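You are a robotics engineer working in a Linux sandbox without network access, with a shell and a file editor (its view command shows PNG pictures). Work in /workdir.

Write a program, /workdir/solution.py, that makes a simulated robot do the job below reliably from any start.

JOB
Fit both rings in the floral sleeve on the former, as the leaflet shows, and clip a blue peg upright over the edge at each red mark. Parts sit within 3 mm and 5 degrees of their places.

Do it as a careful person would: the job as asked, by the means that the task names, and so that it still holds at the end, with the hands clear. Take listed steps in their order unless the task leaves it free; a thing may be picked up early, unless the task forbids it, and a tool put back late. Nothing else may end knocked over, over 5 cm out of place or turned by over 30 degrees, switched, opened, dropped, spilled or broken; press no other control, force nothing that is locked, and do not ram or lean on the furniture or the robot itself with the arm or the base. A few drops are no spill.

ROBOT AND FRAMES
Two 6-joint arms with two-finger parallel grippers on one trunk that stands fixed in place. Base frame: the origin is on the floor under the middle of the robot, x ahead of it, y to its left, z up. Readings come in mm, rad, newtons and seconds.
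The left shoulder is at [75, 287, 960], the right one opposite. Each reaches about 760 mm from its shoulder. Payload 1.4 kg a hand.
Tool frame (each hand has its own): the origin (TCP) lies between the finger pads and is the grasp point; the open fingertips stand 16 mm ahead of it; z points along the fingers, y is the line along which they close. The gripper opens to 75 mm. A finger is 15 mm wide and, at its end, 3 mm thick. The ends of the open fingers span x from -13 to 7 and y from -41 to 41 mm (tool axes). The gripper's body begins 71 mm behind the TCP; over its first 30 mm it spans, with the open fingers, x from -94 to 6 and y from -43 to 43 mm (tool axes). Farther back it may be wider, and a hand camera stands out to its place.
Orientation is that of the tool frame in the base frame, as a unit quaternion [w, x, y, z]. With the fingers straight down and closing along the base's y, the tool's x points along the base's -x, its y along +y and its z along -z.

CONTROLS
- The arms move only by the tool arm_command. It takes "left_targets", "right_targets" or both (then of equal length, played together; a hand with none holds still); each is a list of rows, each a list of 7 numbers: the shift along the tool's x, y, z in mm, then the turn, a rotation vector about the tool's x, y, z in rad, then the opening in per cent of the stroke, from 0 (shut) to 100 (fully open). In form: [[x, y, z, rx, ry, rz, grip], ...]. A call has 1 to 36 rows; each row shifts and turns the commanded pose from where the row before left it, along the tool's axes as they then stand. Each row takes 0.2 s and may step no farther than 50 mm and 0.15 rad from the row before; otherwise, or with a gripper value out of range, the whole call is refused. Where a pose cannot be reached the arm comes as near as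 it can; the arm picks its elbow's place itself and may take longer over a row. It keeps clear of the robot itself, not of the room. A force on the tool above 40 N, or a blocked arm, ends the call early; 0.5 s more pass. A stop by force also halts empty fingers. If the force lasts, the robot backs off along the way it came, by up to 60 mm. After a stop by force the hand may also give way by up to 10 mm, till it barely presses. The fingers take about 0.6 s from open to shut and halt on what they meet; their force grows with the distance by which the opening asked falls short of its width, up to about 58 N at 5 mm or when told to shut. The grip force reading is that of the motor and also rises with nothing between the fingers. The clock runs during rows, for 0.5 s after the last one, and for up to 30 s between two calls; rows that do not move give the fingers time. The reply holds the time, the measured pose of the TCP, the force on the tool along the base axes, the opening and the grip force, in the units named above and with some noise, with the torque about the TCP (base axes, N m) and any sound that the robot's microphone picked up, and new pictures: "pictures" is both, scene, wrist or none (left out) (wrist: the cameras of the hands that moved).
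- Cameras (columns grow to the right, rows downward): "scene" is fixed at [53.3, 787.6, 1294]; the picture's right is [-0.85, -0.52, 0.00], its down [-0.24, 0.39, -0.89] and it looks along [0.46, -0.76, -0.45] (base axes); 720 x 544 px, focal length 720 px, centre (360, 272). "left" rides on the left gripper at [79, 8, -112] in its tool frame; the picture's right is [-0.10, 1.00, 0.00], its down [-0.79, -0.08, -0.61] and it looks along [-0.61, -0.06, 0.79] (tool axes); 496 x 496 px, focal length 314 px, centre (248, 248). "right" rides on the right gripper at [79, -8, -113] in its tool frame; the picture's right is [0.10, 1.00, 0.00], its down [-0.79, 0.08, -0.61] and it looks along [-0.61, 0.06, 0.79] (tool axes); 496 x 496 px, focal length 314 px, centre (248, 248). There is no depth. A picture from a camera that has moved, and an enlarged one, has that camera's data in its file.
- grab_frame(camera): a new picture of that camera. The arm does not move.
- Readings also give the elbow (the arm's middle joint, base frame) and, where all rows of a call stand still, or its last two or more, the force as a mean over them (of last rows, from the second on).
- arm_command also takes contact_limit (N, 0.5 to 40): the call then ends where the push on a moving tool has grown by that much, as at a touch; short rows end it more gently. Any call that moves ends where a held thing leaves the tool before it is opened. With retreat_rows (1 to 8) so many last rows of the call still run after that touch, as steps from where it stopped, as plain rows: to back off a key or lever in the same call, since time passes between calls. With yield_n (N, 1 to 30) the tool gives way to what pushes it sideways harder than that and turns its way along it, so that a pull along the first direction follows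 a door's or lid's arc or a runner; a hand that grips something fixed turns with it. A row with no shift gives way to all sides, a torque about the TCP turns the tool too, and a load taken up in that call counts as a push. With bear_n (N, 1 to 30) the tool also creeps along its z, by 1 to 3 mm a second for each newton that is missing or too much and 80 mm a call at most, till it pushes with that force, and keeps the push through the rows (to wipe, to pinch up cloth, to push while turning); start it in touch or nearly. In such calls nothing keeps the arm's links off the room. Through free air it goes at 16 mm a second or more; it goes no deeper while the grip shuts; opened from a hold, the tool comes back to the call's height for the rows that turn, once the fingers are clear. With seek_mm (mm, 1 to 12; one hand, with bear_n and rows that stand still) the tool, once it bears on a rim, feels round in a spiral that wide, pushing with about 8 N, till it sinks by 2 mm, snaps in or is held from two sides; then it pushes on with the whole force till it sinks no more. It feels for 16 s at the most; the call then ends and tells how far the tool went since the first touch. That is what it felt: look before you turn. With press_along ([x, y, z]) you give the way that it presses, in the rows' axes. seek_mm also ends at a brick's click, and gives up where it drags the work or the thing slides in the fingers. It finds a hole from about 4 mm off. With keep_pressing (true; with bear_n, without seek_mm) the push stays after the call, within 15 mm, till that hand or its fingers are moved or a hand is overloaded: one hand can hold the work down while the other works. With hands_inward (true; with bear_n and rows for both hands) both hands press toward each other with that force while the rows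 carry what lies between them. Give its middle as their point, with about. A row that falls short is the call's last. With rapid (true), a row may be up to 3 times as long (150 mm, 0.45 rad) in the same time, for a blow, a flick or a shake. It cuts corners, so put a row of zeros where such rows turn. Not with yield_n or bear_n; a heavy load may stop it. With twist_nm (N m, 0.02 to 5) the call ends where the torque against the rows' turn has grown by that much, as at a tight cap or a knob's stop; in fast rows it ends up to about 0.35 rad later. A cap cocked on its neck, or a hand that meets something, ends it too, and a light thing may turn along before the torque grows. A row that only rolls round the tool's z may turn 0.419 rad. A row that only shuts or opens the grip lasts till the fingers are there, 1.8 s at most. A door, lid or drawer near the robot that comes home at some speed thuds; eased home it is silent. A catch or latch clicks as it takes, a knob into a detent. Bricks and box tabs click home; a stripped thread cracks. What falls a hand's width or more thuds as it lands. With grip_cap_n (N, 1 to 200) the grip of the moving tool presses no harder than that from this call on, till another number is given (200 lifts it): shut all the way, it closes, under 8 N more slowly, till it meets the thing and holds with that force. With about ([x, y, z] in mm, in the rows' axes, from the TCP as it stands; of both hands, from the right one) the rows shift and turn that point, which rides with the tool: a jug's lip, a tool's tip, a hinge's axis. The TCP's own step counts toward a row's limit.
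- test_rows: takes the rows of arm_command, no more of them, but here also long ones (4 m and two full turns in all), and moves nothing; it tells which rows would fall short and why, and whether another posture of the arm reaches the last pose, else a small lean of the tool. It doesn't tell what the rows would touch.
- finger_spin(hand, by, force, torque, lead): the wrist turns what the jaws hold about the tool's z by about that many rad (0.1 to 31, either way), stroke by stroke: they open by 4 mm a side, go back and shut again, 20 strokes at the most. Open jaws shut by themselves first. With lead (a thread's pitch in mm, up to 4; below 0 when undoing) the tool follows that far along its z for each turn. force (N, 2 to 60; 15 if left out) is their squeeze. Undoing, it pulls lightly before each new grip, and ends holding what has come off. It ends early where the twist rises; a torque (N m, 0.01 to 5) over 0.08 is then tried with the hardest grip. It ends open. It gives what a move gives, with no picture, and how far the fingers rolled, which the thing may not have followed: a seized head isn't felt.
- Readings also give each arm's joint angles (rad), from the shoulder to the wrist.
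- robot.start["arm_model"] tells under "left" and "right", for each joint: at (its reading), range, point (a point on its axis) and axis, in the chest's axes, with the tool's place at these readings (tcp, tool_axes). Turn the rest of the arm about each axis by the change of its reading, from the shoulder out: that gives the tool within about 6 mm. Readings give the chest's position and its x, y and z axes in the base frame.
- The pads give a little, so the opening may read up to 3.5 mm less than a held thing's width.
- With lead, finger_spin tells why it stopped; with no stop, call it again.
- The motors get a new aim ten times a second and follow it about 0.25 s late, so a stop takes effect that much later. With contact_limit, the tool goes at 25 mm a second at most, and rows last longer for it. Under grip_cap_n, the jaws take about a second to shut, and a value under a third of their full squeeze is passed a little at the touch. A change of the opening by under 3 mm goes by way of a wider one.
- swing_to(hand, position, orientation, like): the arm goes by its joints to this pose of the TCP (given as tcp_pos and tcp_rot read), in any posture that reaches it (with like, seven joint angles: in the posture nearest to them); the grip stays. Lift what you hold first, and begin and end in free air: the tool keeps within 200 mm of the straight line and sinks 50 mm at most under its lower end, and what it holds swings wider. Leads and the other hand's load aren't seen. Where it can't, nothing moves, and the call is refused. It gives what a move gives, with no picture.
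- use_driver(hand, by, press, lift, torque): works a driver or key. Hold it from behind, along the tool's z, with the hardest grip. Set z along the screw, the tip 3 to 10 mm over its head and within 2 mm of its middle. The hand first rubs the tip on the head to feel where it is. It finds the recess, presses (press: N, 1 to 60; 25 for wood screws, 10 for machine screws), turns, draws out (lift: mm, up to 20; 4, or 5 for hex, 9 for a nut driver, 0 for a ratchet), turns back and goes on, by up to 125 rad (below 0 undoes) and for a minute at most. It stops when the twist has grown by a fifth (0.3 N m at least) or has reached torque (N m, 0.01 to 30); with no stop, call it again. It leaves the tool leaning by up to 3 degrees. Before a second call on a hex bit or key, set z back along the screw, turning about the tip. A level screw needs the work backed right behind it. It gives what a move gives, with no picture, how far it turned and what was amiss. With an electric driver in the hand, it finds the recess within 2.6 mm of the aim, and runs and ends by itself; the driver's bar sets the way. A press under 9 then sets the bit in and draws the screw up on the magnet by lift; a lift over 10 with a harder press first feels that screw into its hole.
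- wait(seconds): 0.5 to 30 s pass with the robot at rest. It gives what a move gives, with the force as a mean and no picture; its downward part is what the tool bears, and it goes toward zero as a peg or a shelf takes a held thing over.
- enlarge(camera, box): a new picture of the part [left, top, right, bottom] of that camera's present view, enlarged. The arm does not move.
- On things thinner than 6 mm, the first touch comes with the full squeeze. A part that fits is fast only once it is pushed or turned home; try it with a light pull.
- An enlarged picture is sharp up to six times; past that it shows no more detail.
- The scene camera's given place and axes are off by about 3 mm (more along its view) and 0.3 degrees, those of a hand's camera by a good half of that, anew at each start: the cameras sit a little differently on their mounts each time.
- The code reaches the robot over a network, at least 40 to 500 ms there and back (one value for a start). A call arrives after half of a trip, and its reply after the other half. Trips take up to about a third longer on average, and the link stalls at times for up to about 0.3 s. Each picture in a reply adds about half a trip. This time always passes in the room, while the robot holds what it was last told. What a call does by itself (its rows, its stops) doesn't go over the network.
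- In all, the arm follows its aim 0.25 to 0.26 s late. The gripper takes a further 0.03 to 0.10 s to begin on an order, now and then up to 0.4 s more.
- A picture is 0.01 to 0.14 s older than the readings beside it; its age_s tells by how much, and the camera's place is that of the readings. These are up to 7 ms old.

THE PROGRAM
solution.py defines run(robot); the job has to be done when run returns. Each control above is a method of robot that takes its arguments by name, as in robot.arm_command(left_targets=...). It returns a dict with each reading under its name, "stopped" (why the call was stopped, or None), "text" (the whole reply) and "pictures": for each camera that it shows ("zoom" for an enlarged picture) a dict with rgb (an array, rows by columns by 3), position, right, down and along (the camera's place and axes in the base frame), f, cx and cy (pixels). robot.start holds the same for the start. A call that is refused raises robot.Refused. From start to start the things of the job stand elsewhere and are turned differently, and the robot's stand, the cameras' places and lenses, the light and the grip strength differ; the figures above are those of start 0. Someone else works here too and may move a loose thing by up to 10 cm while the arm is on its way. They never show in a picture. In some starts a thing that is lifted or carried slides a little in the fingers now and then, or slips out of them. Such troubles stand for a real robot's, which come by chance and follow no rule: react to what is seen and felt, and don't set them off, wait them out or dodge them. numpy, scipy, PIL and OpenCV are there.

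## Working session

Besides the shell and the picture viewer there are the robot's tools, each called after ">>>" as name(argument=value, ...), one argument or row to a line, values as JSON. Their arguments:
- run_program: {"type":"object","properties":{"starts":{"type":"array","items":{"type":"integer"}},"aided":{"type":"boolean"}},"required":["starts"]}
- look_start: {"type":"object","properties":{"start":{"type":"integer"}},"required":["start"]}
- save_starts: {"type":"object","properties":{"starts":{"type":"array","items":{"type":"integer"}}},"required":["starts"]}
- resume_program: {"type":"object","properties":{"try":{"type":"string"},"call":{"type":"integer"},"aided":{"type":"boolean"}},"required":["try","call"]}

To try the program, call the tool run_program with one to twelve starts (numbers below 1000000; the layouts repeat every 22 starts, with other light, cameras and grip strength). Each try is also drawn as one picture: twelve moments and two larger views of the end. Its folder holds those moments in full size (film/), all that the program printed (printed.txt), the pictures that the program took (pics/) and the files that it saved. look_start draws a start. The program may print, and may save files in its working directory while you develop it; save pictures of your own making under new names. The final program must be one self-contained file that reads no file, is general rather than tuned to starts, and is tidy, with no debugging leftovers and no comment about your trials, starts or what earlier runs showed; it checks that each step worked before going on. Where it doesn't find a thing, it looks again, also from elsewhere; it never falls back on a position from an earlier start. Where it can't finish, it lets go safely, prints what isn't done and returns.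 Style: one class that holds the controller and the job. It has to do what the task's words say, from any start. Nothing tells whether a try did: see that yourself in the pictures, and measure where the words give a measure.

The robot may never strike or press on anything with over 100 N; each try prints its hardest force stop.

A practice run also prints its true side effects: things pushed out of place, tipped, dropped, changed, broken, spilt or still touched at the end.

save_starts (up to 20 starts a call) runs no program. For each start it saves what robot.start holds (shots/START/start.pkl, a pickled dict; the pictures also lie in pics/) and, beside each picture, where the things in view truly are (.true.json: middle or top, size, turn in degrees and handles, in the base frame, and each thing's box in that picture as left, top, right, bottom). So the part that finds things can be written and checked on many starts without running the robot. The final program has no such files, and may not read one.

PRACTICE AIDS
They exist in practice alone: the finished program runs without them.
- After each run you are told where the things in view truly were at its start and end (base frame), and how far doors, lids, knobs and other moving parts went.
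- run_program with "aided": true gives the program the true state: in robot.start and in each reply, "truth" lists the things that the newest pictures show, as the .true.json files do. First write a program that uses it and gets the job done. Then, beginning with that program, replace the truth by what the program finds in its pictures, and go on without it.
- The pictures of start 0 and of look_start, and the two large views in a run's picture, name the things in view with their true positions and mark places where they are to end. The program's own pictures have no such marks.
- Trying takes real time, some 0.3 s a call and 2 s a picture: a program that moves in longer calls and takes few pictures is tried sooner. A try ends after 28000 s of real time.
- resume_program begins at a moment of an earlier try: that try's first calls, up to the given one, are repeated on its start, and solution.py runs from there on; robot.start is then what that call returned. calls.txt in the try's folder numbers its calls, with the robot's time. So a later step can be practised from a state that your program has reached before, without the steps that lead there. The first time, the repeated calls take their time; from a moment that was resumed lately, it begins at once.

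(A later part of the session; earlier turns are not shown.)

```bash
cd /workdir && cat job.py
```

```text
    # ------------------------------------------------------------ finding things

    def furnish(self):
        """The kit as it is laid out on its board."""
        flat = doubt([0.3, 0.3, 0], [0, 0, 0.2])
        self.world = {'board': thing(board_solids(), np.eye(4)),
                      'former': thing(former_solids(), np.eye(4), doubt([0.5, 0.5, 0], [0, 0, 1]), flat),
                      'plain': thing(ring_solids(False), pose(PLAIN_REST), doubt([1, 1, 0], 0), flat),
                      'spoked': thing(ring_solids(True), pose(SPOKED_REST), doubt([1, 1, 0], [0, 0, 1]), flat)}
        self.world.update({slot: thing(peg_solids(PEG_ON_RAIL), racked_peg(slot)) for slot in range(9)})

    def board_from(self, hand, view):
        """Looks for the board in a picture, beginning at its row of blue pegs."""
        arm = self.arms[hand]
        eye = forward(arm.chain, arm.q)[0] @ arm.mount
        rack = np.mean(PEG_SLOTS, 0)
        for pixels in blue_patches(view):
            points = cast(view, eye, pixels, BOARD_HEIGHT + rack[2])
            along = np.linalg.eigh(np.cov(points[:, :2].T))[1][:, 1]
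            ends = np.percentile(points[:, :2] @ along, [1, 99])
            if not 150 < ends[1] - ends[0] < 450:
                continue
            middle = points.mean(0) + np.r_[along, 0] * (ends.mean() - points.mean(0)[:2] @ along)
            facing = wrap(bearing(along) + np.pi / 2, np.pi)
            for yaw in facing + np.array([0, -7, 7, 180]) * DEG:
                place = inv(pose(middle, yaw=yaw) @ pose(-rack)) @ eye
                lever = carry(place[:3, 3] - rack)
                camera = Rec(pose=place, doubt=lever @ doubt(12, 3) @ lever.T, screens=self.camera(hand).screens)
                result = fit(view, camera, list(self.world.values()))
                self.debug_look(hand, view, result)
                if found(result.things[0], 0.72, 200) and found(result.things[1], 0.8, 150):
                    yaw = yaw_of(eye @ inv(result.camera.pose))
                    self.board = pose(eye[:3, 3], yaw=yaw) @ pose(-result.camera.pose[:3, 3])
                    self.learn(hand, result.camera.pose @ inv(arm.mount), result.camera.pose[:3, 3], result.camera.doubt)
                    return True
        return False

    def register(self, hand):
        """Ties the second arm's readings to the board; its first picture may lie far from where it is expected."""
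        arm = self.arms[hand]
        for aside, distance in ((0, 480), (-15, 420), (15, 520)):
            self.go(hand, self.vantage(hand, np.array([-40, 0, 40.0]), aside * DEG, distance))
            view, camera = self.snap(hand), self.camera(hand)
            for pan, nod in sorted(product((0, -6, 6), (0, -6, 6)), key=np.linalg.norm):
                seed = moved(camera, camera.pose @ pose(axes=turn(np.array([nod, pan, 0]) * DEG)))
                result = self.match(hand, view, seed, self.world)
                self.debug_look(hand, view, result)
                if found(result.things['board'], 0.72, 150) and found(result.things['former'], 0.8, 120):
                    self.learn(hand, result.camera.pose @ inv(arm.mount), result.camera.pose[:3, 3], result.camera.doubt)
                    return view
        raise Trouble(f'the {hand} camera does not find the board')

    def survey(self):
        """Finds the board, and ties both arms to it."""
        def scan(hand, y, heading):
            place = pose([330, y, BOARD_HEIGHT + 280], tool_axes(heading * DEG, 15 * DEG))
            self.swing(hand, inverse(self.arms[hand].chain, place)[0])
            return self.snap(hand)

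        self.furnish()
        for arm in self.arms.values():
            arm.sightings.clear()
        calibrated = self.calibrate_camera('left', scan('left', 330, 0))
        for y, heading in ((-300, 10), (-340, 25), (-380, -5), (-200, 25), (-200, -15)):
            view = scan('right', y, heading)
            self.calibrate_camera('right', view)
            if self.board_from('right', view):
                break
        else:
            raise Trouble('the board is not found')
        view = self.register('left')
        if not calibrated:
            self.calibrate_camera('left', view)
        self.world['sleeve'] = thing(sleeve_solids(), pose(SLEEVE_REST), doubt([3, 3, 0], 0), doubt([0.3, 0.3, 0], 0))

    def sweep(self, hand, name, sight, radius):
        """Searches a picture for a thing that is not where it was: on the former, and on the board within that radius."""
        item = self.world[name]
        grid = np.array(list(product(np.arange(-radius, radius + 1, 45.0), repeat=2)))
        height, unsure = (0, doubt([18, 18, 0], 0)) if name == 'sleeve' else (9, doubt([18, 18, 6], [4, 4, 0]))
        places = [(Z * HOME[name], doubt(4, [4, 4, 0]))]
        for x, y in grid[np.argsort(np.linalg.norm(grid, axis=1))]:
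            place = item.pose[:3, 3] * [1, 1, 0] + [x, y, height]
            if np.hypot(x, y) < radius + 15 and np.hypot(*place[:2]) > 90:
                places.append((place, unsure))
        best = None
        for place, unsure in places:
            for yaw in np.array([0, 40, 80] if name == 'spoked' else [0]) * DEG:
                seed = moved(item, pose(place, yaw=yaw_of(item.pose) + yaw), unsure + doubt(0, [0, 0, 10 * (name == 'spoked')]))
                trial = self.match(hand, sight.view, sight.camera, {name: seed})
                if found(trial.things[name], 0.7, 100) and (best is None or trial.score > best.score):
                    best = trial
            if best and best.things[name].share > 0.93:
                break
        if best:
            self.debug_look(hand, sight.view, best)
            self.debug('FOUND', name, best.things[name].pose[:3, 3], lean_of(best.things[name].pose) / DEG)
            self.world[name] = best.things[name]
        return best is not None

    def locate(self, hand, name):
        """Looks at a loose thing, and for it if it has been moved."""
        for aside, distance, radius in ((0, 400, 135), (20, 470, 180), (-20, 520, 270)):
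            target = self.world[name].pose[:3, 3] * [1, 1, 0] + Z * 40
            self.travel(hand, self.vantage(hand, target, aside * DEG, distance, 45 * DEG))
            sight = self.look(hand)
            if sight.good and (found(self.world[name], 0.8, 100) or self.sweep(hand, name, sight, radius)):
                return
        raise Trouble(f'the {NAMES[name]} is not found')

    # ------------------------------------------------------------ picking up and setting down

    def descend(self, hand, goal, within, axes):
        """Comes straight down to just over the goal, and eases the finger tips onto it."""
        self.rise(hand, goal[2, 3] - self.tool(hand)[2, 3] + 2, pace=6)
        self.settle(hand, goal, within, CORNER, axes)

    def grip(self, hand, name, low, high):
        """Shuts the fingers, and checks that they have met something of that width."""
        self.set_grip(hand, 0, grip_cap_n=200)
        self.debug('grip', self.width(hand), self.readings[hand + '_finger_force'])
        if not low < self.width(hand) < high:
            raise Trouble(f'the fingers missed the {NAMES.get(name, "peg")}')

    def hold(self, hand, name, load, slack, slide):
        """Records what the hand now holds (given in the tool's frame), how far it may slide, and where it came from."""
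        arm = self.arms[hand]
        del self.world[name]
        lever = carry(load.pose[:3, 3] - CORNER)
        arm.held, arm.load, load.slack, load.slide = name, load, slack, lever @ slide @ lever.T
        arm.origin, arm.held_width = self.tool(hand), self.width(hand)
        self.unsure_hold(hand, 1.2, 2.5)

    def unsure_hold(self, hand, shift, turn_deg):
        """Allows for the held thing having slid or turned between the finger tips."""
        load = self.arms[hand].load
        lever = carry(load.pose[:3, 3] - CORNER)
        load.doubt = lever @ doubt(shift, turn_deg) @ lever.T

    def take(self, hand, name, grasp, opening, widths):
        """Comes down on a thing from above, looks whether all is still in its place, and shuts the fingers on it."""
        self.arms[hand].grip = 100 * opening / STROKE
        before = self.world[name].pose
        self.travel(hand, raised(grasp, 55))
        for height in (22, 0):
            self.look(hand)
            item = self.world[name]
            if not found(item, 0.62) or np.linalg.norm(item.pose[:3, 3] - before[:3, 3]) > 8:
                raise Trouble(f'the {NAMES[name]} has moved')
            if 'sleeve' in self.world and self.world['sleeve'].seen > 60 and not found(self.world['sleeve'], 0.4):
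                raise Trouble('the sleeve has moved')
            goal = pose(item.pose[:3, 3] - before[:3, 3]) @ grasp
            if height:
                self.go(hand, raised(goal, height), pace=20)
        axes = tool_axes(bearing(goal[:3, 1]) - np.pi / 2, 0)
        self.settle(hand, raised(goal, 18), spread([2, 1.5, 6], 2), CORNER, axes)
        self.descend(hand, goal, spread([2, 1.5, 1.2], 1.5), axes)
        self.grip(hand, name, *widths)
        tool = self.tool(hand)
        sideways = ((apply(tool, CORNER) - apply(goal, CORNER)) @ tool[:3, 1]) * tool[:3, 1]
        self.hold(hand, name, reframed(moved(item, pose(sideways) @ item.pose), inv(tool)), doubt(0.3, 0.3), doubt(3.5, 6))

    def let_go(self, hand, opening, **options):
        arm = self.arms[hand]
        self.world[arm.held], arm.held, arm.load = self.carried(hand), None, None
        self.set_grip(hand, opening, **options)

    def watch(self, hand, point, size, own=True):
        """Looks at what the hand holds with the other hand's camera, and with its own where asked or needed."""
        seen = False
        for eye in (hand, other(hand)) if own else (other(hand), hand):
            if eye != hand or not seen:
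                self.look(eye, *((None, None) if eye == hand else (point, size)))
                seen |= found(self.arms[hand].load, 0.55, 15)
        if not seen:
            raise Trouble(f'the {NAMES.get(self.arms[hand].held, "peg")} is not seen in the fingers')

    def carrying_tilt(self, hand, radius, height, depth):
        """The least tilt of a pinch on a round edge that can be brought to that height on the former, and its heading."""
        headings = bearing(-self.shoulder(hand)) - np.array([35, 30, 25, 20]) * DEG
        body, former = hand_body(9, self.arms[hand].mount), self.world['former']
        body, posts = thing(body, np.eye(4)), thing(former.solids[2:], former.pose)
        for tilt, heading in product(np.arange(30, 80, 2) * DEG, headings):
            tool = rim_pinch(radius, height, depth, heading, tilt)
            if self.reach(hand, tool) > 22 and gap(moved(body, tool), posts) > 7:
                return tilt, heading
        return 80 * DEG, headings[0]

    def rim_grasp(self, hand, name, radius, height, depth, tilts):
        """A pinch on a round thing's edge that is within reach and clear of its neighbours."""
        place = self.world[name].pose
        toward = bearing(place[:3, 3] - self.shoulder(hand)) - yaw_of(place)
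        best = None
        for tilt in np.arange(min(tilts), tilts[1] + 1e-3, 3 * DEG):
            for aside in np.array([-12, -24, 0, -36, 12, -48, -60, -72]) * DEG:
                grasp = place @ rim_pinch(radius, height, depth, toward + aside, tilt)
                sunk = max(-apply(grasp, CORNER)[2], 0)
                grasp = raised(grasp, sunk)
                if self.reach(hand, grasp, raised(grasp, 55)) > 9:
                    room = min(self.clearance(hand, raised(grasp, 2 * (sunk > 0)), 22, name), 6)
                    if best is None or room > best[0] + 0.5:
                        best = room, grasp
            if best and best[0] >= 6:
                break
        if best is None or best[0] < 0.5:
            raise Trouble(f'the {NAMES[name]} cannot be reached')
        self.debug('plan', name, np.array(tilts) / DEG, best[0], np.arccos(-best[1][2, 2]) / DEG)
        return best[1]

    def line_up(self, hand, goal, within, point, size):
        """Watches the held ring or sleeve and corrects the hand, till it stands at the pose that goal gives."""
        arm = self.arms[hand]
        for attempt in range(7):
            self.settle(hand, goal(), 0.75 * within, arm.load.pose[:3, 3])
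            self.watch(hand, point, size, own=attempt % 3 == 0)
            error = offset(goal() @ arm.load.pose, self.carried(hand).pose)
            self.debug('lower', error[:3], error[3:] / DEG)
            if (np.abs(error) < within * (1 + attempt / 8)).all():
                return
        raise Trouble(f'the {NAMES[arm.held]} does not line up')

    def lower_round(self, hand, heading, height):
        """Carries the held ring or sleeve over the former's posts and down round them, nearly to that height.

        Returns the function that gives the tool's pose for a height of the part.
        """
        arm = self.arms[hand]

        def stage(z):
            load, middle = self.carried(hand).pose, self.world['former'].pose[:3, 3] + Z * z
            tool = pose(middle, turn(np.cross(load[:3, 2], Z)) @ load[:3, :3]) @ inv(arm.load.pose)
            tool = about(middle, Z * wrap(heading + np.pi / 2 - bearing(tool[:3, 1]))) @ tool
            return self.leaned(hand, tool, middle, np.interp(z - height, (0, 40), (8, 20)))

        above = POST_TOP + 35
        start = self.carried(hand).pose[:3, 3]
        self.rise(hand, 25)
        self.go(hand, self.leaned(hand, raised(self.tool(hand), above - start[2] - 25), start + Z * above), stage(above))
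        self.unsure_hold(hand, 1.5, 5)
        self.watch(hand, Z * 150, 420)
        self.go(hand, stage(above - 15), stage(100), stage(height + 12), pace=25)
        self.watch(hand, Z * 60, 260)
        return stage

    def set_down(self, hand, stage, height, within, point, size):
        """Lines the held part up at that height and lowers it home; where it lands on an edge, it is slid off it."""
        arm = self.arms[hand]
        home = HOME[arm.held]
        drawn_in = pose(1.0 * unit(self.shoulder(hand) * [1, 1, 0]))    # the hand strays outward as it sinks
        self.line_up(hand, lambda: drawn_in @ stage(height), within, point, size)
        self.rise(hand, home - 3.5 - self.carried(hand).pose[2, 3], pace=4)
        for _ in range(4):
            self.watch(hand, point, size, own=False)
            error = offset(stage(home) @ arm.load.pose, self.carried(hand).pose)
            self.debug('seated', error[:3], error[3:] / DEG)
            if np.hypot(*error[:2]) < 2.2 and error[2] > -2.2:
                return
            self.settle(hand, stage(home - 1), spread([1, 1, 2.5], [1.5, 1.5, 4]), arm.load.pose[:3, 3], tries=2)

    # ------------------------------------------------------------ the rings and the sleeve

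    def in_place(self, name, shift=2.6, lean=2.5):
        """Whether the last look found that part at its place on the former."""
        item = self.world[name]
        error = item.pose[:3, 3] + item.pose[:3, 2] * SLEEVE_HEIGHT / 2 * (name == 'sleeve')
        error = error - self.world['former'].pose[:3, 3] - Z * (HOME[name] + SLEEVE_HEIGHT / 2 * (name == 'sleeve'))
        self.debug('placed', name, error, lean_of(item.pose) / DEG, item.seen, item.share)
        return found(item, 0.55) and np.linalg.norm(error) < shift and lean_of(item.pose) < lean * DEG

    def confirm(self, hand, name, point, size):
        """Looks whether a part that was let go has come to its place."""
        for _ in range(2):
            self.look(hand, point, size)
            if self.in_place(name):
                return self.fitted.add(name)
        raise Trouble(f'the {NAMES[name]} is not in its place')

    def fit_plain_ring(self):
        """Drops the plain ring round the former's step."""
        hand = 'left'
        tilt, heading = self.carrying_tilt(hand, RING, STEP_TOP + 7, 5)
        self.travel('right', self.vantage('right', Z * 80, 28 * DEG, 420))
        self.look('right')
        if self.arms[hand].held is None:
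            self.locate(hand, 'sleeve')
            self.locate(hand, 'plain')
            if self.in_place('plain'):
                return self.fitted.add('plain')
            self.take(hand, 'plain', self.rim_grasp(hand, 'plain', RING, 0, 5, (tilt, 58 * DEG)), 22, (0.8, 4))
        stage = self.lower_round(hand, heading, STEP_TOP + 7.5)
        self.line_up(hand, lambda: stage(STEP_TOP + 7.5), spread([1, 1, 2], [0.9, 0.9, 5]), Z * 60, 260)
        self.let_go(hand, 9)
        self.world['plain'] = moved(self.world['plain'], raised(self.world['former'].pose, HOME['plain'] + 1),
                                    doubt([1, 1, 2], [1.5, 1.5, 0]))
        self.go(hand, self.leaned(hand, raised(self.tool(hand), 140), self.tool(hand)[:3, 3] + Z * 140), pace=30)
        self.confirm('right', 'plain', Z * 30, 220)

    def fit_sleeve(self):
        """Stands the sleeve on the former's ledge, round the plain ring."""
        hand = 'left'
        tilt, heading = self.carrying_tilt(hand, SLEEVE, RIM + 10, 8)
        if self.arms[hand].held is None:
            self.locate(hand, 'sleeve')
            if self.in_place('sleeve'):
                return self.fitted.add('sleeve')
            grasp = self.rim_grasp(hand, 'sleeve', SLEEVE - 0.3, SLEEVE_HEIGHT, 8, (tilt, 72 * DEG))
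            self.take(hand, 'sleeve', grasp, 16, (-1, 3))
        stage = self.lower_round(hand, heading, LEDGE + 9)
        self.set_down(hand, stage, LEDGE + 9, spread([1, 1, 2], [0.9, 0.9, 5]), Z * 70, 260)
        self.let_go(hand, 12)
        self.world['sleeve'].doubt = doubt(1, [1, 1, 0])
        self.world['sleeve'].slack = doubt([0.4, 0.4, 0.2], [0.1, 0.1, 0])
        self.rise(hand, 25)
        self.confirm('right', 'sleeve', Z * 70, 260)

    def hub_grasp(self, hand, seat):
        """A pinch on the spoked ring's hub with which it is best brought to its seat."""
        rest, facing = self.world['spoked'].pose, bearing(-self.shoulder(hand)) - yaw_of(seat)
        best, most = None, -np.inf
        for tilt, aside in product(range(26, 61, 2), (-5, 0, 5, -10)):
            hold = pinch(Z * 3.0, facing + aside * DEG, tilt * DEG)
            spare = min(self.reach(hand, raised(seat @ hold, 10)), 24)
            if spare > most + 1 and self.reach(hand, rest @ hold) > 9 and self.clearance(hand, rest @ hold, 54, 'spoked') > 2:
                best, most = rest @ hold, spare
        if best is None:
            raise Trouble('the spoked ring cannot be reached')
        self.debug('hold', np.arccos(-best[2, 2]) / DEG, most)
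        return best

    def fit_spoked_ring(self):
        """Lays the spoked ring in the sleeve's top, hub up, with its spokes in the posts' notches."""
        hand = 'right'
        arm = self.arms[hand]

        def seat(ring, z=SEAT):
            former = self.world['former'].pose
            middle = (former[:3, 3] + apply(self.world['sleeve'].pose, Z * SLEEVE_HEIGHT)) / 2
            return pose([*middle[:2], z], yaw=yaw_of(ring.pose) + wrap(yaw_of(former) - yaw_of(ring.pose), 120 * DEG))

        def stage(z):
            place = seat(self.carried(hand), z)
            return self.leaned(hand, place @ inv(arm.load.pose), place[:3, 3], np.interp(z - SEAT, (12, 45), (8, 20)))

        self.world.pop('plain', None)
        self.travel('left', self.vantage('left', Z * RIM, -8 * DEG, 400, 36 * DEG))
        self.look('left')
        if arm.held is None:
            self.locate(hand, 'spoked')
            self.take(hand, 'spoked', self.hub_grasp(hand, seat(self.world['spoked'])), 54, (35, 42))
        self.rise(hand, 25)
        start = self.carried(hand).pose[:3, 3]
        lift = max(SEAT + 50 - start[2], 0)
        self.go(hand, self.leaned(hand, raised(self.tool(hand), lift), start + Z * lift), stage(SEAT + 45))
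        self.unsure_hold(hand, 1.5, 3)
        self.watch(hand, Z * (RIM + 20), 260)
        self.go(hand, stage(SEAT + 20), pace=12)
        self.set_down(hand, stage, SEAT + 12, spread([0.9, 0.9, 3], 1.1), Z * RIM, 220)
        self.let_go(hand, 52)
        self.world['spoked'].doubt = doubt(1, 1)
        self.world['sleeve'].doubt = doubt([1, 1, 0.5], [0.5, 0.5, 0])
        self.rise(hand, 30)
        self.confirm('left', 'spoked', Z * RIM, 220)
        ring = self.world['spoked']
        ring.pose = ring.pose @ pose(yaw=120 * DEG * round((yaw_of(self.world['former'].pose) - yaw_of(ring.pose)) / (120 * DEG)))
```

```bash
cd /workdir && cat pegs.py kit.py
```

```text
    # ------------------------------------------------------------ turning the former

    def stand_by(self, hand):
        """Puts a hand where it is out of the other's way and its camera sees the top of the former."""
        aside, distance = (-25, 440) if hand == 'left' else (45, 500)
        goal = self.vantage(hand, Z * 110, aside * DEG, distance, 33 * DEG)
        if np.linalg.norm(goal[:3, 3] - self.tool(hand)[:3, 3]) > 40:
            self.travel(hand, goal)

    def post_tilt(self, hand, *angles):
        return self.best_tilt(hand, lambda tilt: [raised(post_pinch(a, tilt), 10) for a in angles], 42, 70)

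    def turn_former(self, hand, post, goal):
        """Turns the former by one of its posts, till that post stands at the goal's bearing."""
        self.stand_by(other(hand))
        if self.turning:
            self.find_turn(other(hand))
        for _ in range(3):
            begin = yaw_of(self.world['former'].pose) + post * 120 * DEG
            angle = wrap(goal - begin)
            if abs(angle) < 5 * DEG:
                return
            tilt = self.post_tilt(hand, begin, goal).tilt
            self.debug('turn', hand, post, begin / DEG, goal / DEG, tilt / DEG)

            def grasp(turned=0.0):
                return self.world['former'].pose @ post_pinch(post * 120 * DEG + turned, tilt)

            self.arms[hand].grip = 100 * 33 / STROKE
            self.travel(hand, self.lifted(hand, grasp(), 28))
            self.look(hand)
            axes = turn(Z * begin)
            if not self.settle(hand, raised(grasp(), 23), spread([3, 2, 5], 1.3), CORNER, axes):
                raise Trouble('the fingers do not line up with the post')
            self.sink(hand, raised(grasp(), 0.5), CORNER)
            if not self.settle(hand, raised(grasp(), 0.5), spread([3, 2.5, 2], 2.2), CORNER, axes, tries=3):
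                raise Trouble('the fingers do not get down beside the post')
            self.grip(hand, 'post', POST_WIDTH - 2.5, POST_WIDTH + 2.5)
            self.turning = angle
            arc = np.linspace(0, angle + 2.5 * DEG * np.sign(angle), int(abs(angle) / (6.5 * DEG)) + 2)
            self.go(hand, *[raised(grasp(turned), -3) for turned in arc[1:]], opening=33)
            self.rise(hand, 30)
            self.find_turn(other(hand))
        raise Trouble('the former does not turn')

    def find_turn(self, hand):
        """Measures how far the former has turned, and checks that all on it has come along."""
        parts = ('former', 'sleeve', 'spoked')
        before = {name: self.world[name] for name in (*parts, *self.clipped.values())}

        def suppose(angle, unsure):
            motion = about(before['former'].pose[:3, 3], Z * angle)
            for name, item in before.items():
                more = doubt([1.2, 1.2, 0], [0, 0, unsure * (name != 'sleeve')])
                self.world[name] = moved(item, motion @ item.pose, item.doubt + more)

        view, best = self.snap(hand, Z * 100, 270), None
        for angle in np.linspace(self.turning, 0, int(abs(self.turning) / (12 * DEG)) + 2):
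            suppose(angle, 3.5)
            trial = self.match(hand, view, self.camera(hand), {name: self.world[name] for name in ('board', *parts)})
            self.debug_look(hand, view, trial)
            if best is None or trial.score > best.score:
                best = trial
            if found(trial.things['former'], 0.8) and found(trial.things['spoked'], 0.8):
                break
        suppose(wrap(yaw_of(best.things['former'].pose) - yaw_of(before['former'].pose)), 1.5)
        self.turning = 0
        self.look(hand, view=view)
        self.debug('turned', 'former', self.world['former'].pose[:3, 3], yaw_of(self.world['former'].pose) / DEG, yaw_of(self.world['spoked'].pose) / DEG)
        self.check_seats()

    def check_seats(self):
        """Stops the work where the spoked ring or the sleeve has left its seat."""
        for name in ('spoked', 'sleeve'):
            if not self.in_place(name, 9, 6) and self.world[name].seen > 100:
                raise Trouble(f'the {NAMES[name]} has left its seat')

    # ------------------------------------------------------------ the pegs

    def peg_place(self, mark, lean=PEG_CLIPPED / 2):
        """The pose of a peg whose jaws close evenly on the ring and the sleeve at that mark.

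        At the usual lean its outer half stands upright against the sleeve. Pegs creep upward while the shade
        is handled, so the place lies the lower the more pegs are still to come.
        """
        ring, sleeve = self.world['spoked'].pose, self.world['sleeve'].pose
        angle = yaw_of(ring) + MARKS[mark]
        rim = apply(sleeve, SLEEVE * spoke(angle - yaw_of(sleeve)) + Z * SLEEVE_HEIGHT)
        wall = min((rim - ring[:3, 3]) @ spoke(angle), SLEEVE)
        pivot = ring[:3, 3] * [1, 1, 0] + ((wall + RING - WIRE) / 2 + PEG_RISE * lean) * spoke(angle)
        height = (RIM + rim[2]) / 2 + PEG_RISE - PEG_CREEP * (len(MARKS) - len(self.clipped))
        return pose(pivot + Z * height, turn(Z * angle) @ turn(Y * lean))

    def peg_aim(self, mark):
        """Where a peg is let go: it rises and leans out a little as it bites."""
        return raised(self.peg_place(mark, 4 * DEG), -0.4)

    def peg_tilt(self, hand, angle):
        """The tilt with which that hand best clips a peg on at that bearing."""
        place = pose(SLEEVE * spoke(angle) + Z * (RIM + PEG_RISE + 22), turn(Z * angle) @ turn(Y * PEG_ON_RAIL / 2))
        rack = [racked_peg(2) @ pose(yaw=10 * DEG)] if hand == 'left' else []
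        return self.best_tilt(hand, lambda tilt: [p @ peg_pinch(-np.pi / 2, tilt) for p in [place] + rack], 36, 72)

    def grab_peg(self, hand, peg, hold):
        """Comes down on a standing peg and pinches its handles, which opens its jaws."""
        self.arms[hand].grip = 100 * 32 / STROKE
        grasp = self.world[peg].pose @ hold
        hover = next((z for z in (22, 34, 46) if self.clearance(hand, raised(grasp, z), 32, peg) > 10), 58)
        self.travel(hand, self.lifted(hand, grasp, hover))
        for unsure in (doubt([0.3, 0.6, 1.2], 0.5), doubt([1, 6, 3], [5, 2, 2])):
            self.world[peg].doubt = self.world[peg].doubt + unsure
            self.look(hand)
            if found(self.world[peg], 0.45, 15):
                break
        else:
            raise Trouble('a peg is not in its place')
        rest = self.world[peg].pose
        self.go(hand, raised(rest @ hold, 14), raised(rest @ hold, 1), pace=12)
        self.settle(hand, rest @ hold, spread([2, 1.5, 1.3], 1.5), CORNER, rest[:3, :3])
        self.grip(hand, peg, 3, 10)
        held = inv(self.tool(hand)) @ rest
        held = about(CORNER, np.cross(held[:3, 0], Y * np.sign(held[1, 0]))) @ held
        held[1, 3] = 0
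        self.hold(hand, peg, thing(peg_solids(PEG_OPEN), held), doubt(0.25, 0.2), doubt([3.5, 0.3, 3.5], [1, 6, 1]))

    def release_peg(self, hand, gape):
        """Lets the held peg's jaws close, and lifts the fingers clear."""
        peg = self.arms[hand].held
        self.let_go(hand, 28)
        self.world[peg] = thing(peg_solids(gape), self.world[peg].pose, doubt([1.2, 1.2, 1.8], 2.5), doubt([0.2, 0.2, 0.3], 0.25))
        self.rise(hand, 24)

    def rail_hold(self, hand, peg, place, tilt):
        """A pinch at that tilt on the peg, were it standing at that place on the rail, or None."""
        for askew, spare, room in ((5, 20, 8), (10, 8, 1)):
            hold = peg_pinch((askew - 90) * DEG, tilt)
            if self.reach(hand, place @ hold, raised(place @ hold, 26)) > spare and self.clearance(hand, place @ hold, 32, peg) > room:
                return hold

    def slide_peg(self, hand, peg, tilt):
        """Slides a peg along the rail to where the fingers can take it at that tilt."""
        start = self.world[peg].pose
        places = (pose([PEG_SLOTS[0][0], y, PEG_SLOTS[0][2]], racked_peg(0)[:3, :3])
                  for y in np.arange(RAIL_END, start[1, 3], 15.0)[::-1])
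        places = [place for place in places if self.rail_hold(hand, peg, place, tilt) is not None][:3]
        if not places:
            raise Trouble('a peg cannot be taken from the rail')
        holds = [peg_pinch(heading * DEG, lean * DEG) for heading in (-85, 85) for lean in (40, 30, 20, 10)]
        hold = max(holds, key=lambda h: min(30, self.reach(hand, raised(start @ h, 22), places[-1] @ h)))
        self.debug('slide', peg, start[1, 3], places[-1][1, 3], bearing(hold[:3, 2]) / DEG, np.arccos(-hold[2, 2]) / DEG)
        self.grab_peg(hand, peg, hold)
        goal = pose(places[-1][:3, 3] - self.carried(hand).pose[:3, 3]) @ self.tool(hand)
        self.go(hand, raised(self.tool(hand), 7), raised(goal, 7), goal, pace=25)
        self.settle(hand, goal, spread([2.5, 5, 2], 2.5), CORNER, tries=4)
        self.release_peg(hand, PEG_ON_RAIL)
        place = pose([places[-1][0, 3], *self.world[peg].pose[1:3, 3]], places[-1][:3, :3])
        self.world[peg] = moved(self.world[peg], place, doubt([0.3, 2, 1.5], [3, 0.5, 0.5]))

    def fetch_peg(self, hand, tilt):
        """Takes a peg off the rail: the left hand from the left end of the row, the right from the right end."""
        if not self.racked:
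            raise Trouble('no peg is left on the rail')
        peg = (max if hand == 'left' else min)(self.racked, key=lambda name: self.world[name].pose[1, 3])
        if self.rail_hold(hand, peg, self.world[peg].pose, tilt) is None:
            self.slide_peg(hand, peg, tilt)
        hold = self.rail_hold(hand, peg, self.world[peg].pose, tilt)
        if hold is None:
            raise Trouble('a peg cannot be taken from the rail')
        self.debug('fetch', hand, peg, tilt / DEG, bearing(hold[:3, 2]) / DEG)
        self.grab_peg(hand, peg, hold)
        self.racked.remove(peg)
        self.rise(hand, 26)

    def aim_peg(self, hand, mark, height, within, point):
        """Corrects the hand and watches the held peg, till that point of the peg stands so high over its aim."""
        arm = self.arms[hand]
        for attempt in range(7):
            aim = raised(self.peg_aim(mark), height)
            self.settle(hand, aim @ inv(arm.load.pose), 0.8 * within, apply(arm.load.pose, point), aim[:3, :3], tries=4)
            self.watch(hand, self.peg_place(mark)[:3, 3] * [0.5, 0.5, 0.9], 200, own=attempt % 2 == (height == 0))
            error = offset(inv(raised(self.peg_aim(mark), height)) @ self.carried(hand).pose @ pose(point), pose(point))
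            self.debug('peg error', height, error[:3], error[3:] / DEG)
            if (np.abs(error) < within * (1 + attempt / 8)).all():
                return
        raise Trouble('a peg does not line up')

    def lower_peg(self, hand, mark):
        """Lines the held peg's open jaws up over the edge at a mark, and lowers them astride it.

        Returns whether the peg has got to where it is let go.
        """
        arm = self.arms[hand]

        def stage(height):
            return raised(self.peg_aim(mark), height) @ inv(arm.load.pose)

        self.travel(hand, self.lifted(hand, stage(0), 34))
        self.unsure_hold(hand, 1.2, 2.0)
        self.watch(hand, self.peg_place(mark)[:3, 3] * [0.5, 0.5, 0.9], 200)
        self.go(hand, stage(22), pace=8)
        self.aim_peg(hand, mark, 22, spread([1.2, 2.5, 4], [1.8, 1.8, 3]), -Z * 30)
        point = apply(arm.load.pose, -Z * 8)
        self.sink(hand, stage(0), point)
        return self.settle(hand, stage(0), spread([2, 1.7, 1.6], [2.5, 2.5, 3.5]), point, self.peg_aim(mark)[:3, :3], tries=3)

    def peg_sits(self, mark, shift=2.4, turn_deg=4.2):
        """Whether the peg at that mark was last seen at its place."""
        peg = self.world[self.clipped[mark]]
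        error = offset(inv(self.peg_place(mark)) @ peg.pose, np.eye(4))
        self.debug('peg placed', mark, error[:3], error[3:] / DEG, peg.seen, peg.share)
        return np.linalg.norm(error[:3]) < shift and np.linalg.norm(error[3:]) < turn_deg * DEG

    def clip_peg(self, hand, mark):
        """Clips a peg from the rail over the edge at a mark, and sets it right where it is not."""
        arm = self.arms[hand]
        tilt = self.peg_tilt(hand, yaw_of(self.peg_place(mark))).tilt
        self.stand_by(other(hand))
        for _ in range(3):
            ready = False
            if mark in self.clipped:
                self.grab_peg(hand, self.clipped[mark], peg_pinch(-np.pi / 2, tilt))
                del self.clipped[mark]
            else:
                if arm.held is None:
                    self.fetch_peg(hand, tilt)
                ready = self.lower_peg(hand, mark)
            if not ready:
                self.aim_peg(hand, mark, 0, spread([2, 1.5, 1.5], [2, 2, 3]), -Z * 8)
            peg = self.clipped[mark] = arm.held
            self.release_peg(hand, PEG_CLIPPED)
            self.look(other(hand), Z * 105, 270)
            seen = found(self.world[peg], 0.55)
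            self.look(hand)
            self.check_seats()
            if not seen and not found(self.world[peg], 0.55):
                raise Trouble('a peg did not stay on the edge')
            if self.peg_sits(mark):
                return

    def plan_pegs(self):
        """The bearings at which the right and the left hand stop turning each post, and the hand for the peg before it."""
        def post(hand, angle):
            return self.post_tilt(hand, angle).cost

        def peg(hand, angle):
            return self.peg_tilt(hand, angle).cost

        def strain(*costs):
            return max(costs) + 0.1 * sum(costs)

        last = min(np.array([120, 125]) * DEG, key=lambda a: 8 * (a > 121 * DEG) + strain(
            post('left', a), post('right', a + 120 * DEG), peg('right', a + 20 * DEG), min(peg(h, a - 20 * DEG) for h in HANDS)))
        half = min(np.arange(160, 201, 10) * DEG, key=lambda a: strain(post('left', a), post('right', a), peg('right', a - 60 * DEG)))
        return half, last, min(HANDS, key=lambda hand: peg(hand, last - 20 * DEG))

    # ------------------------------------------------------------ the job

    def steps(self):
        """The leaflet's steps. The former is turned to bring each mark within reach, and ends as it stood."""
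        for step in (self.survey, self.fit_plain_ring, self.fit_sleeve, self.fit_spoked_ring):
            yield step,
        half, last, hand = self.plan_pegs()
        self.debug('plan', half / DEG, last / DEG, hand)
        for post in (2, 0, 1):
            yield self.turn_former, 'right', post, half
            yield self.clip_peg, 'right', (3 * post - 2) % 9
            yield self.turn_former, 'left', post, last
            yield self.clip_peg, hand, (3 * post - 1) % 9
            yield self.clip_peg, 'right', 3 * post

    def recover(self):
        """After a step has failed: finds out what the hands still hold, and lifts them clear."""
        for hand, arm in self.arms.items():
            if arm.held is not None and self.width(hand) < 0.45 * arm.held_width:
                self.debug('LOST', hand, arm.held, self.carried(hand).pose[:3, 3])
                name = arm.held
                self.let_go(hand, 20)
                self.racked.discard(name)
                if name not in NAMES:
                    del self.world[name]
            elif arm.held is None and arm.grip == 0:
                self.set_grip(hand, min(self.width(hand) + 14, STROKE), grip_cap_n=200)
            if arm.sightings and self.clearance(hand, self.tool(hand), self.width(hand)) < 25:
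                self.rise(hand, 20)
                self.go(hand, self.lifted(hand, self.tool(hand), 35), pace=20)

    def attempt(self, step, *arguments):
        """Does a step; where it fails, recovers and does it anew."""
        for tries_left in (3, 2, 1, 0):
            try:
                return step(*arguments)
            except (Trouble, self.robot.Refused) as trouble:
                print(f'{step.__name__}: {trouble}')
                self.debug('TROUBLE', trouble)
                self.recover()
                if not tries_left:
                    raise

    def withdraw(self):
        """Puts back whatever a hand still holds, and takes the hands away from the work."""
        for hand, arm in self.arms.items():
            if arm.held is not None:
                self.travel(hand, self.lifted(hand, arm.origin, 40))
                self.settle(hand, raised(arm.origin, 30), spread([1.5, 1.5, 4], 1.5), CORNER)
                self.descend(hand, arm.origin, spread(2, 2), np.eye(3))
                self.let_go(hand, arm.held_width + 14)
                self.rise(hand, 30)
            if arm.sightings:
                self.stand_by(hand)

    def undone(self):
        """What is not done, after a last look with both cameras."""
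        if 'spoked' in self.fitted:
            for hand in HANDS:
                self.look(hand, Z * 105, 270)
            self.fitted -= {name for name in ('sleeve', 'spoked') if not self.in_place(name, 3, 5)}
        amiss = [f'the {NAMES[name]} is not in its place' for name in HOME if name not in self.fitted]
        amiss += [f'the peg at mark {mark + 1} sits amiss' for mark in self.clipped if not self.peg_sits(mark, 3, 5)]
        return amiss + [f'mark {mark + 1} has no peg' for mark in range(9) if mark not in self.clipped]

    def run(self):
        try:
            for step in self.steps():
                self.debug_step(step)
                self.attempt(*step)
        except (Trouble, self.robot.Refused):
            print('The job is given up.')
        try:
            self.attempt(self.withdraw)
        except (Trouble, self.robot.Refused):
            print('The hands could not be withdrawn.')
        amiss = self.undone()
        print('Not done: ' + '; '.join(amiss) + '.' if amiss else 'Done.')
from arm import *
from itertools import product

# ---------------------------------------------------------------- the kit
# The board's frame lies on its top face, in the middle of the former's nest. Lengths are in mm.

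RING = 71.5                      # radius of both rings, to the middle of the wire
SLEEVE, SLEEVE_HEIGHT = 75.0, 110.0
LEDGE, STEP_TOP, POST_TOP = 22.0, 30.0, 135.2
RIM = LEDGE + SLEEVE_HEIGHT
HUB, HUB_TOP = 20.0, 12.5
MARKS = (20 + 40 * np.arange(9)) * DEG
PLAIN_REST, SLEEVE_REST, SPOKED_REST = np.array([[-105, 345, 15.5], [0, 190, 0], [-5, -240, 15.5]])
PEG_SLOTS = [np.array([-175.2, -136.0 - 31 * k, 57.0]) for k in range(9)]
PEG_JAW, PEG_HANDLE = 40.0, 33.0               # from the pivot to either end
PEG_ON_RAIL, PEG_CLIPPED, PEG_OPEN = np.array([9.7, 11, 14.7]) * DEG    # angles between its halves
PEG_RISE = 25.0                                # from the clipped edge up to the pivot
PEG_CREEP = 0.2                                # how far a peg rides up while one more is fitted
RAIL_END = -400.0                              # the last place for a peg along the rail
POST_WIDTH = 17.5
SEAT = 130.4                                   # height of the spoked ring's wire in the notches
HOME = {'plain': LEDGE + 1.5, 'sleeve': LEDGE, 'spoked': SEAT}    # heights at which the parts lie on the former
CORNER = np.array([6.5, 0, 16.0])              # the lowest point of leaning fingers, in the tool's frame


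def board_solids():
    solids = [block([-55, 0, -6], [320, 860, 12], pitch=10), block([-177.3, -260, 16], [4.2, 300, 32], pitch=8)]
    solids += [block([94, 0, 3], [10, 39.6, 6], pose(yaw=k * np.pi / 2)) for k in range(4)]
    for side in (-1, 1):
        solids += [block([x, y + 35 * side, 6.8], [159.6, 7.8, 13.6], pitch=6) for x, y, _ in (PLAIN_REST, SPOKED_REST)]
        solids.append(block([-177.8, -260 + 154 * side, 20], [19.6, 7.6, 40], pitch=3))
    return solids


def former_solids():
    solids = [drum(0, LEDGE - 1.2, 87.9), drum(LEDGE, STEP_TOP, 69, 66.2)]
    for k in range(3):
        place = pose(yaw=k * 120 * DEG)
        solids.append(block([42, 0, 76.5], [9.4, POST_WIDTH, 93], place))
        for side in (-1, 1):
            horn = [(0, 123), (0, 128), (7.1, POST_TOP), (8.75, POST_TOP), (8.75, 123)]
            solids.append(hull(apply(place, [[x, side * y, z] for y, z in horn for x in (37.3, 46.7)]), pitch=3))
    return solids


def ring_solids(spoked):
    """A ring about the middle of its wire; the spoked one has a hub and red marks."""
    angles = np.arange(0, 360, 2.5) * DEG
    if not spoked:
        return [wire(RING * spoke(angles), spoke(angles + np.pi / 2))]
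    angles = angles[np.abs(wrap(angles - MARKS[0], 40 * DEG)) > 5.5 * DEG]
    solids = [wire(RING * spoke(angles), spoke(angles + np.pi / 2)), drum(-1.5, HUB_TOP, HUB, pitch=3)]
    for side in (-1, 1):
        solids.append(paint(RING * spoke(MARKS + side * 4.3 * DEG), side * spoke(MARKS + np.pi / 2)))
    radii = np.arange(23, 69, 3.0)[:, None]
    solids += [wire(radii * way, 0 * radii + way) for way in spoke(np.arange(3) * 120 * DEG)]
    return solids


def sleeve_solids():
    """The sleeve about the middle of its lower edge."""
    return [drum(0, SLEEVE_HEIGHT, SLEEVE - 0.2, hollow=True, pitch=3)]


def peg_solids(gape):
    """A peg about its pivot: z up along the line between its halves, x across them."""
    half = [(0.2, 5 - PEG_JAW), (3.1, 0.4 - PEG_JAW), (4.7, 0.4 - PEG_JAW), (6, 3 - PEG_JAW), (6, PEG_HANDLE),
            (4.2, PEG_HANDLE), (0.2, 0)]
    corners = np.array([[x, y, z] for x, z in half for y in (-4.5, 4.5)]) @ turn(Y * -gape / 2).T
    return [hull(corners * [side, 1, 1], BLUE, 4.0, creases=False, least=3) for side in (-1, 1)]


def racked_peg(slot):
    return pose(PEG_SLOTS[slot], turn(Y * PEG_ON_RAIL / 2))


def hand_body(width, mount):
    """The fingers, the gripper, the wrist and the camera on its stalk as solids, in the tool's frame."""
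    stalk = np.array([[-44, 0, -123], apply(mount, -12.5 * Z)])[:, None] + list(product((0,), (-6, 6), (-6, 6)))
    solids = [block((-44, 0, -79), (100, 86, 44), pitch=10), block((-44, 0, -170), (76, 76, 140), pitch=15),
              block(-12.5 * Z, (25, 25, 25), mount, pitch=8), hull(stalk.reshape(-1, 3), pitch=15)]
    tip = list(product((6.5, -10), (0, 4), (16,)))
    neck = list(product((6.5, -31), (0, 8), (-10,)))
    root = list(product((12, -66), (0, 22), (-58,))) + list(product((6,), (0, 22), (-71,)))
    for side in (-1, 1):
        for part in (tip + neck, neck + root):
            solids.append(hull((np.array(part) + Y * width / 2) * [1, side, 1], pitch=10))
    return solids


def hand_solids(width):
    """What a hand hides from a camera, in the tool's frame."""
    solids = [block([-42, 0, -82], [106, 130, 62], drawn=False), block([-44, 0, -200], [70, 70, 180], drawn=False)]
    tip = [(4.5, -1, 16.5), (-9, -1, 16.5), (4.5, 5.5, 16.5), (-9, 5.5, 16.5)]
    neck = [(6.5, -1, -10), (-31, -1, -10), (6.5, 8.5, -10), (-31, 8.5, -10)]
    root = [(13, -1, -58), (-66, -1, -58), (13, 23, -58), (-66, 23, -58)]
    for side in (-1, 1):
        for part in (tip + neck, neck + root):
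            solids.append(hull([[x, side * (width / 2 + y), z] for x, y, z in part], drawn=False))
    return solids


def finger_contours(width):
    """The fingers' outline as their own camera sees it, in the tool's frame."""
    pieces = [((-9.8, 0.6, 13.4), (-22.8, 0.85, -1.6), -Y), ((-22.8, 0.85, -1.6), (-45, 1.65, -31.8), -Y),
              ((3.2, 5.1, 13.4), (5.2, 7.1, -7.6), Y), ((6.2, 7.7, -13.6), (10.2, 17, -46.6), Y),
              ((3.2, -0.2, 14.9), (-8.8, 0.4, 14.9), Z - Y)]
    return [contour((a + Y * width / 2) * mirror, (b + Y * width / 2) * mirror, out * mirror, DARK)
            for a, b, out in pieces for mirror in ([1, 1, 1], [1, -1, 1])]


def pinch(point, heading, tilt):
    """The tool's pose with the fingers' lowest corner at the point."""
    return pose(point, tool_axes(heading, tilt)) @ pose(-CORNER)


def rim_pinch(radius, height, depth, heading, tilt):
    """A pinch across a round edge, that deep, with the edge's middle to the left of the fingers."""
    ahead = depth * (1 / np.tan(max(84 * DEG - tilt, 0.2)) - 1 / np.tan(max(tilt, 0.5))) / 2
    point = radius * spoke(heading - np.pi / 2) + ahead * spoke(heading) + Z * (height - depth)
    return pinch(point, heading, tilt)


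def peg_pinch(heading, tilt):
    """A pinch on a peg's handles, so high that the fingers pass over the next peg on the rail."""
    ahead = np.interp(tilt / DEG, (40, 66), (0, 4.5))
    return pinch(Z * np.clip(34.5 - 26.5 / np.tan(tilt), 19, 23) + ahead * spoke(heading), heading, tilt)


def post_pinch(angle, tilt):
    """A pinch on the sides of the post at that bearing, with the fingers clear of the spoked ring."""
    radius = 31 + 13 * np.cos(tilt)
    return pinch(radius * spoke(angle) + Z * (RIM - min(14, (68 - radius) / np.tan(tilt) - 5.5)), angle + np.pi, tilt)
```

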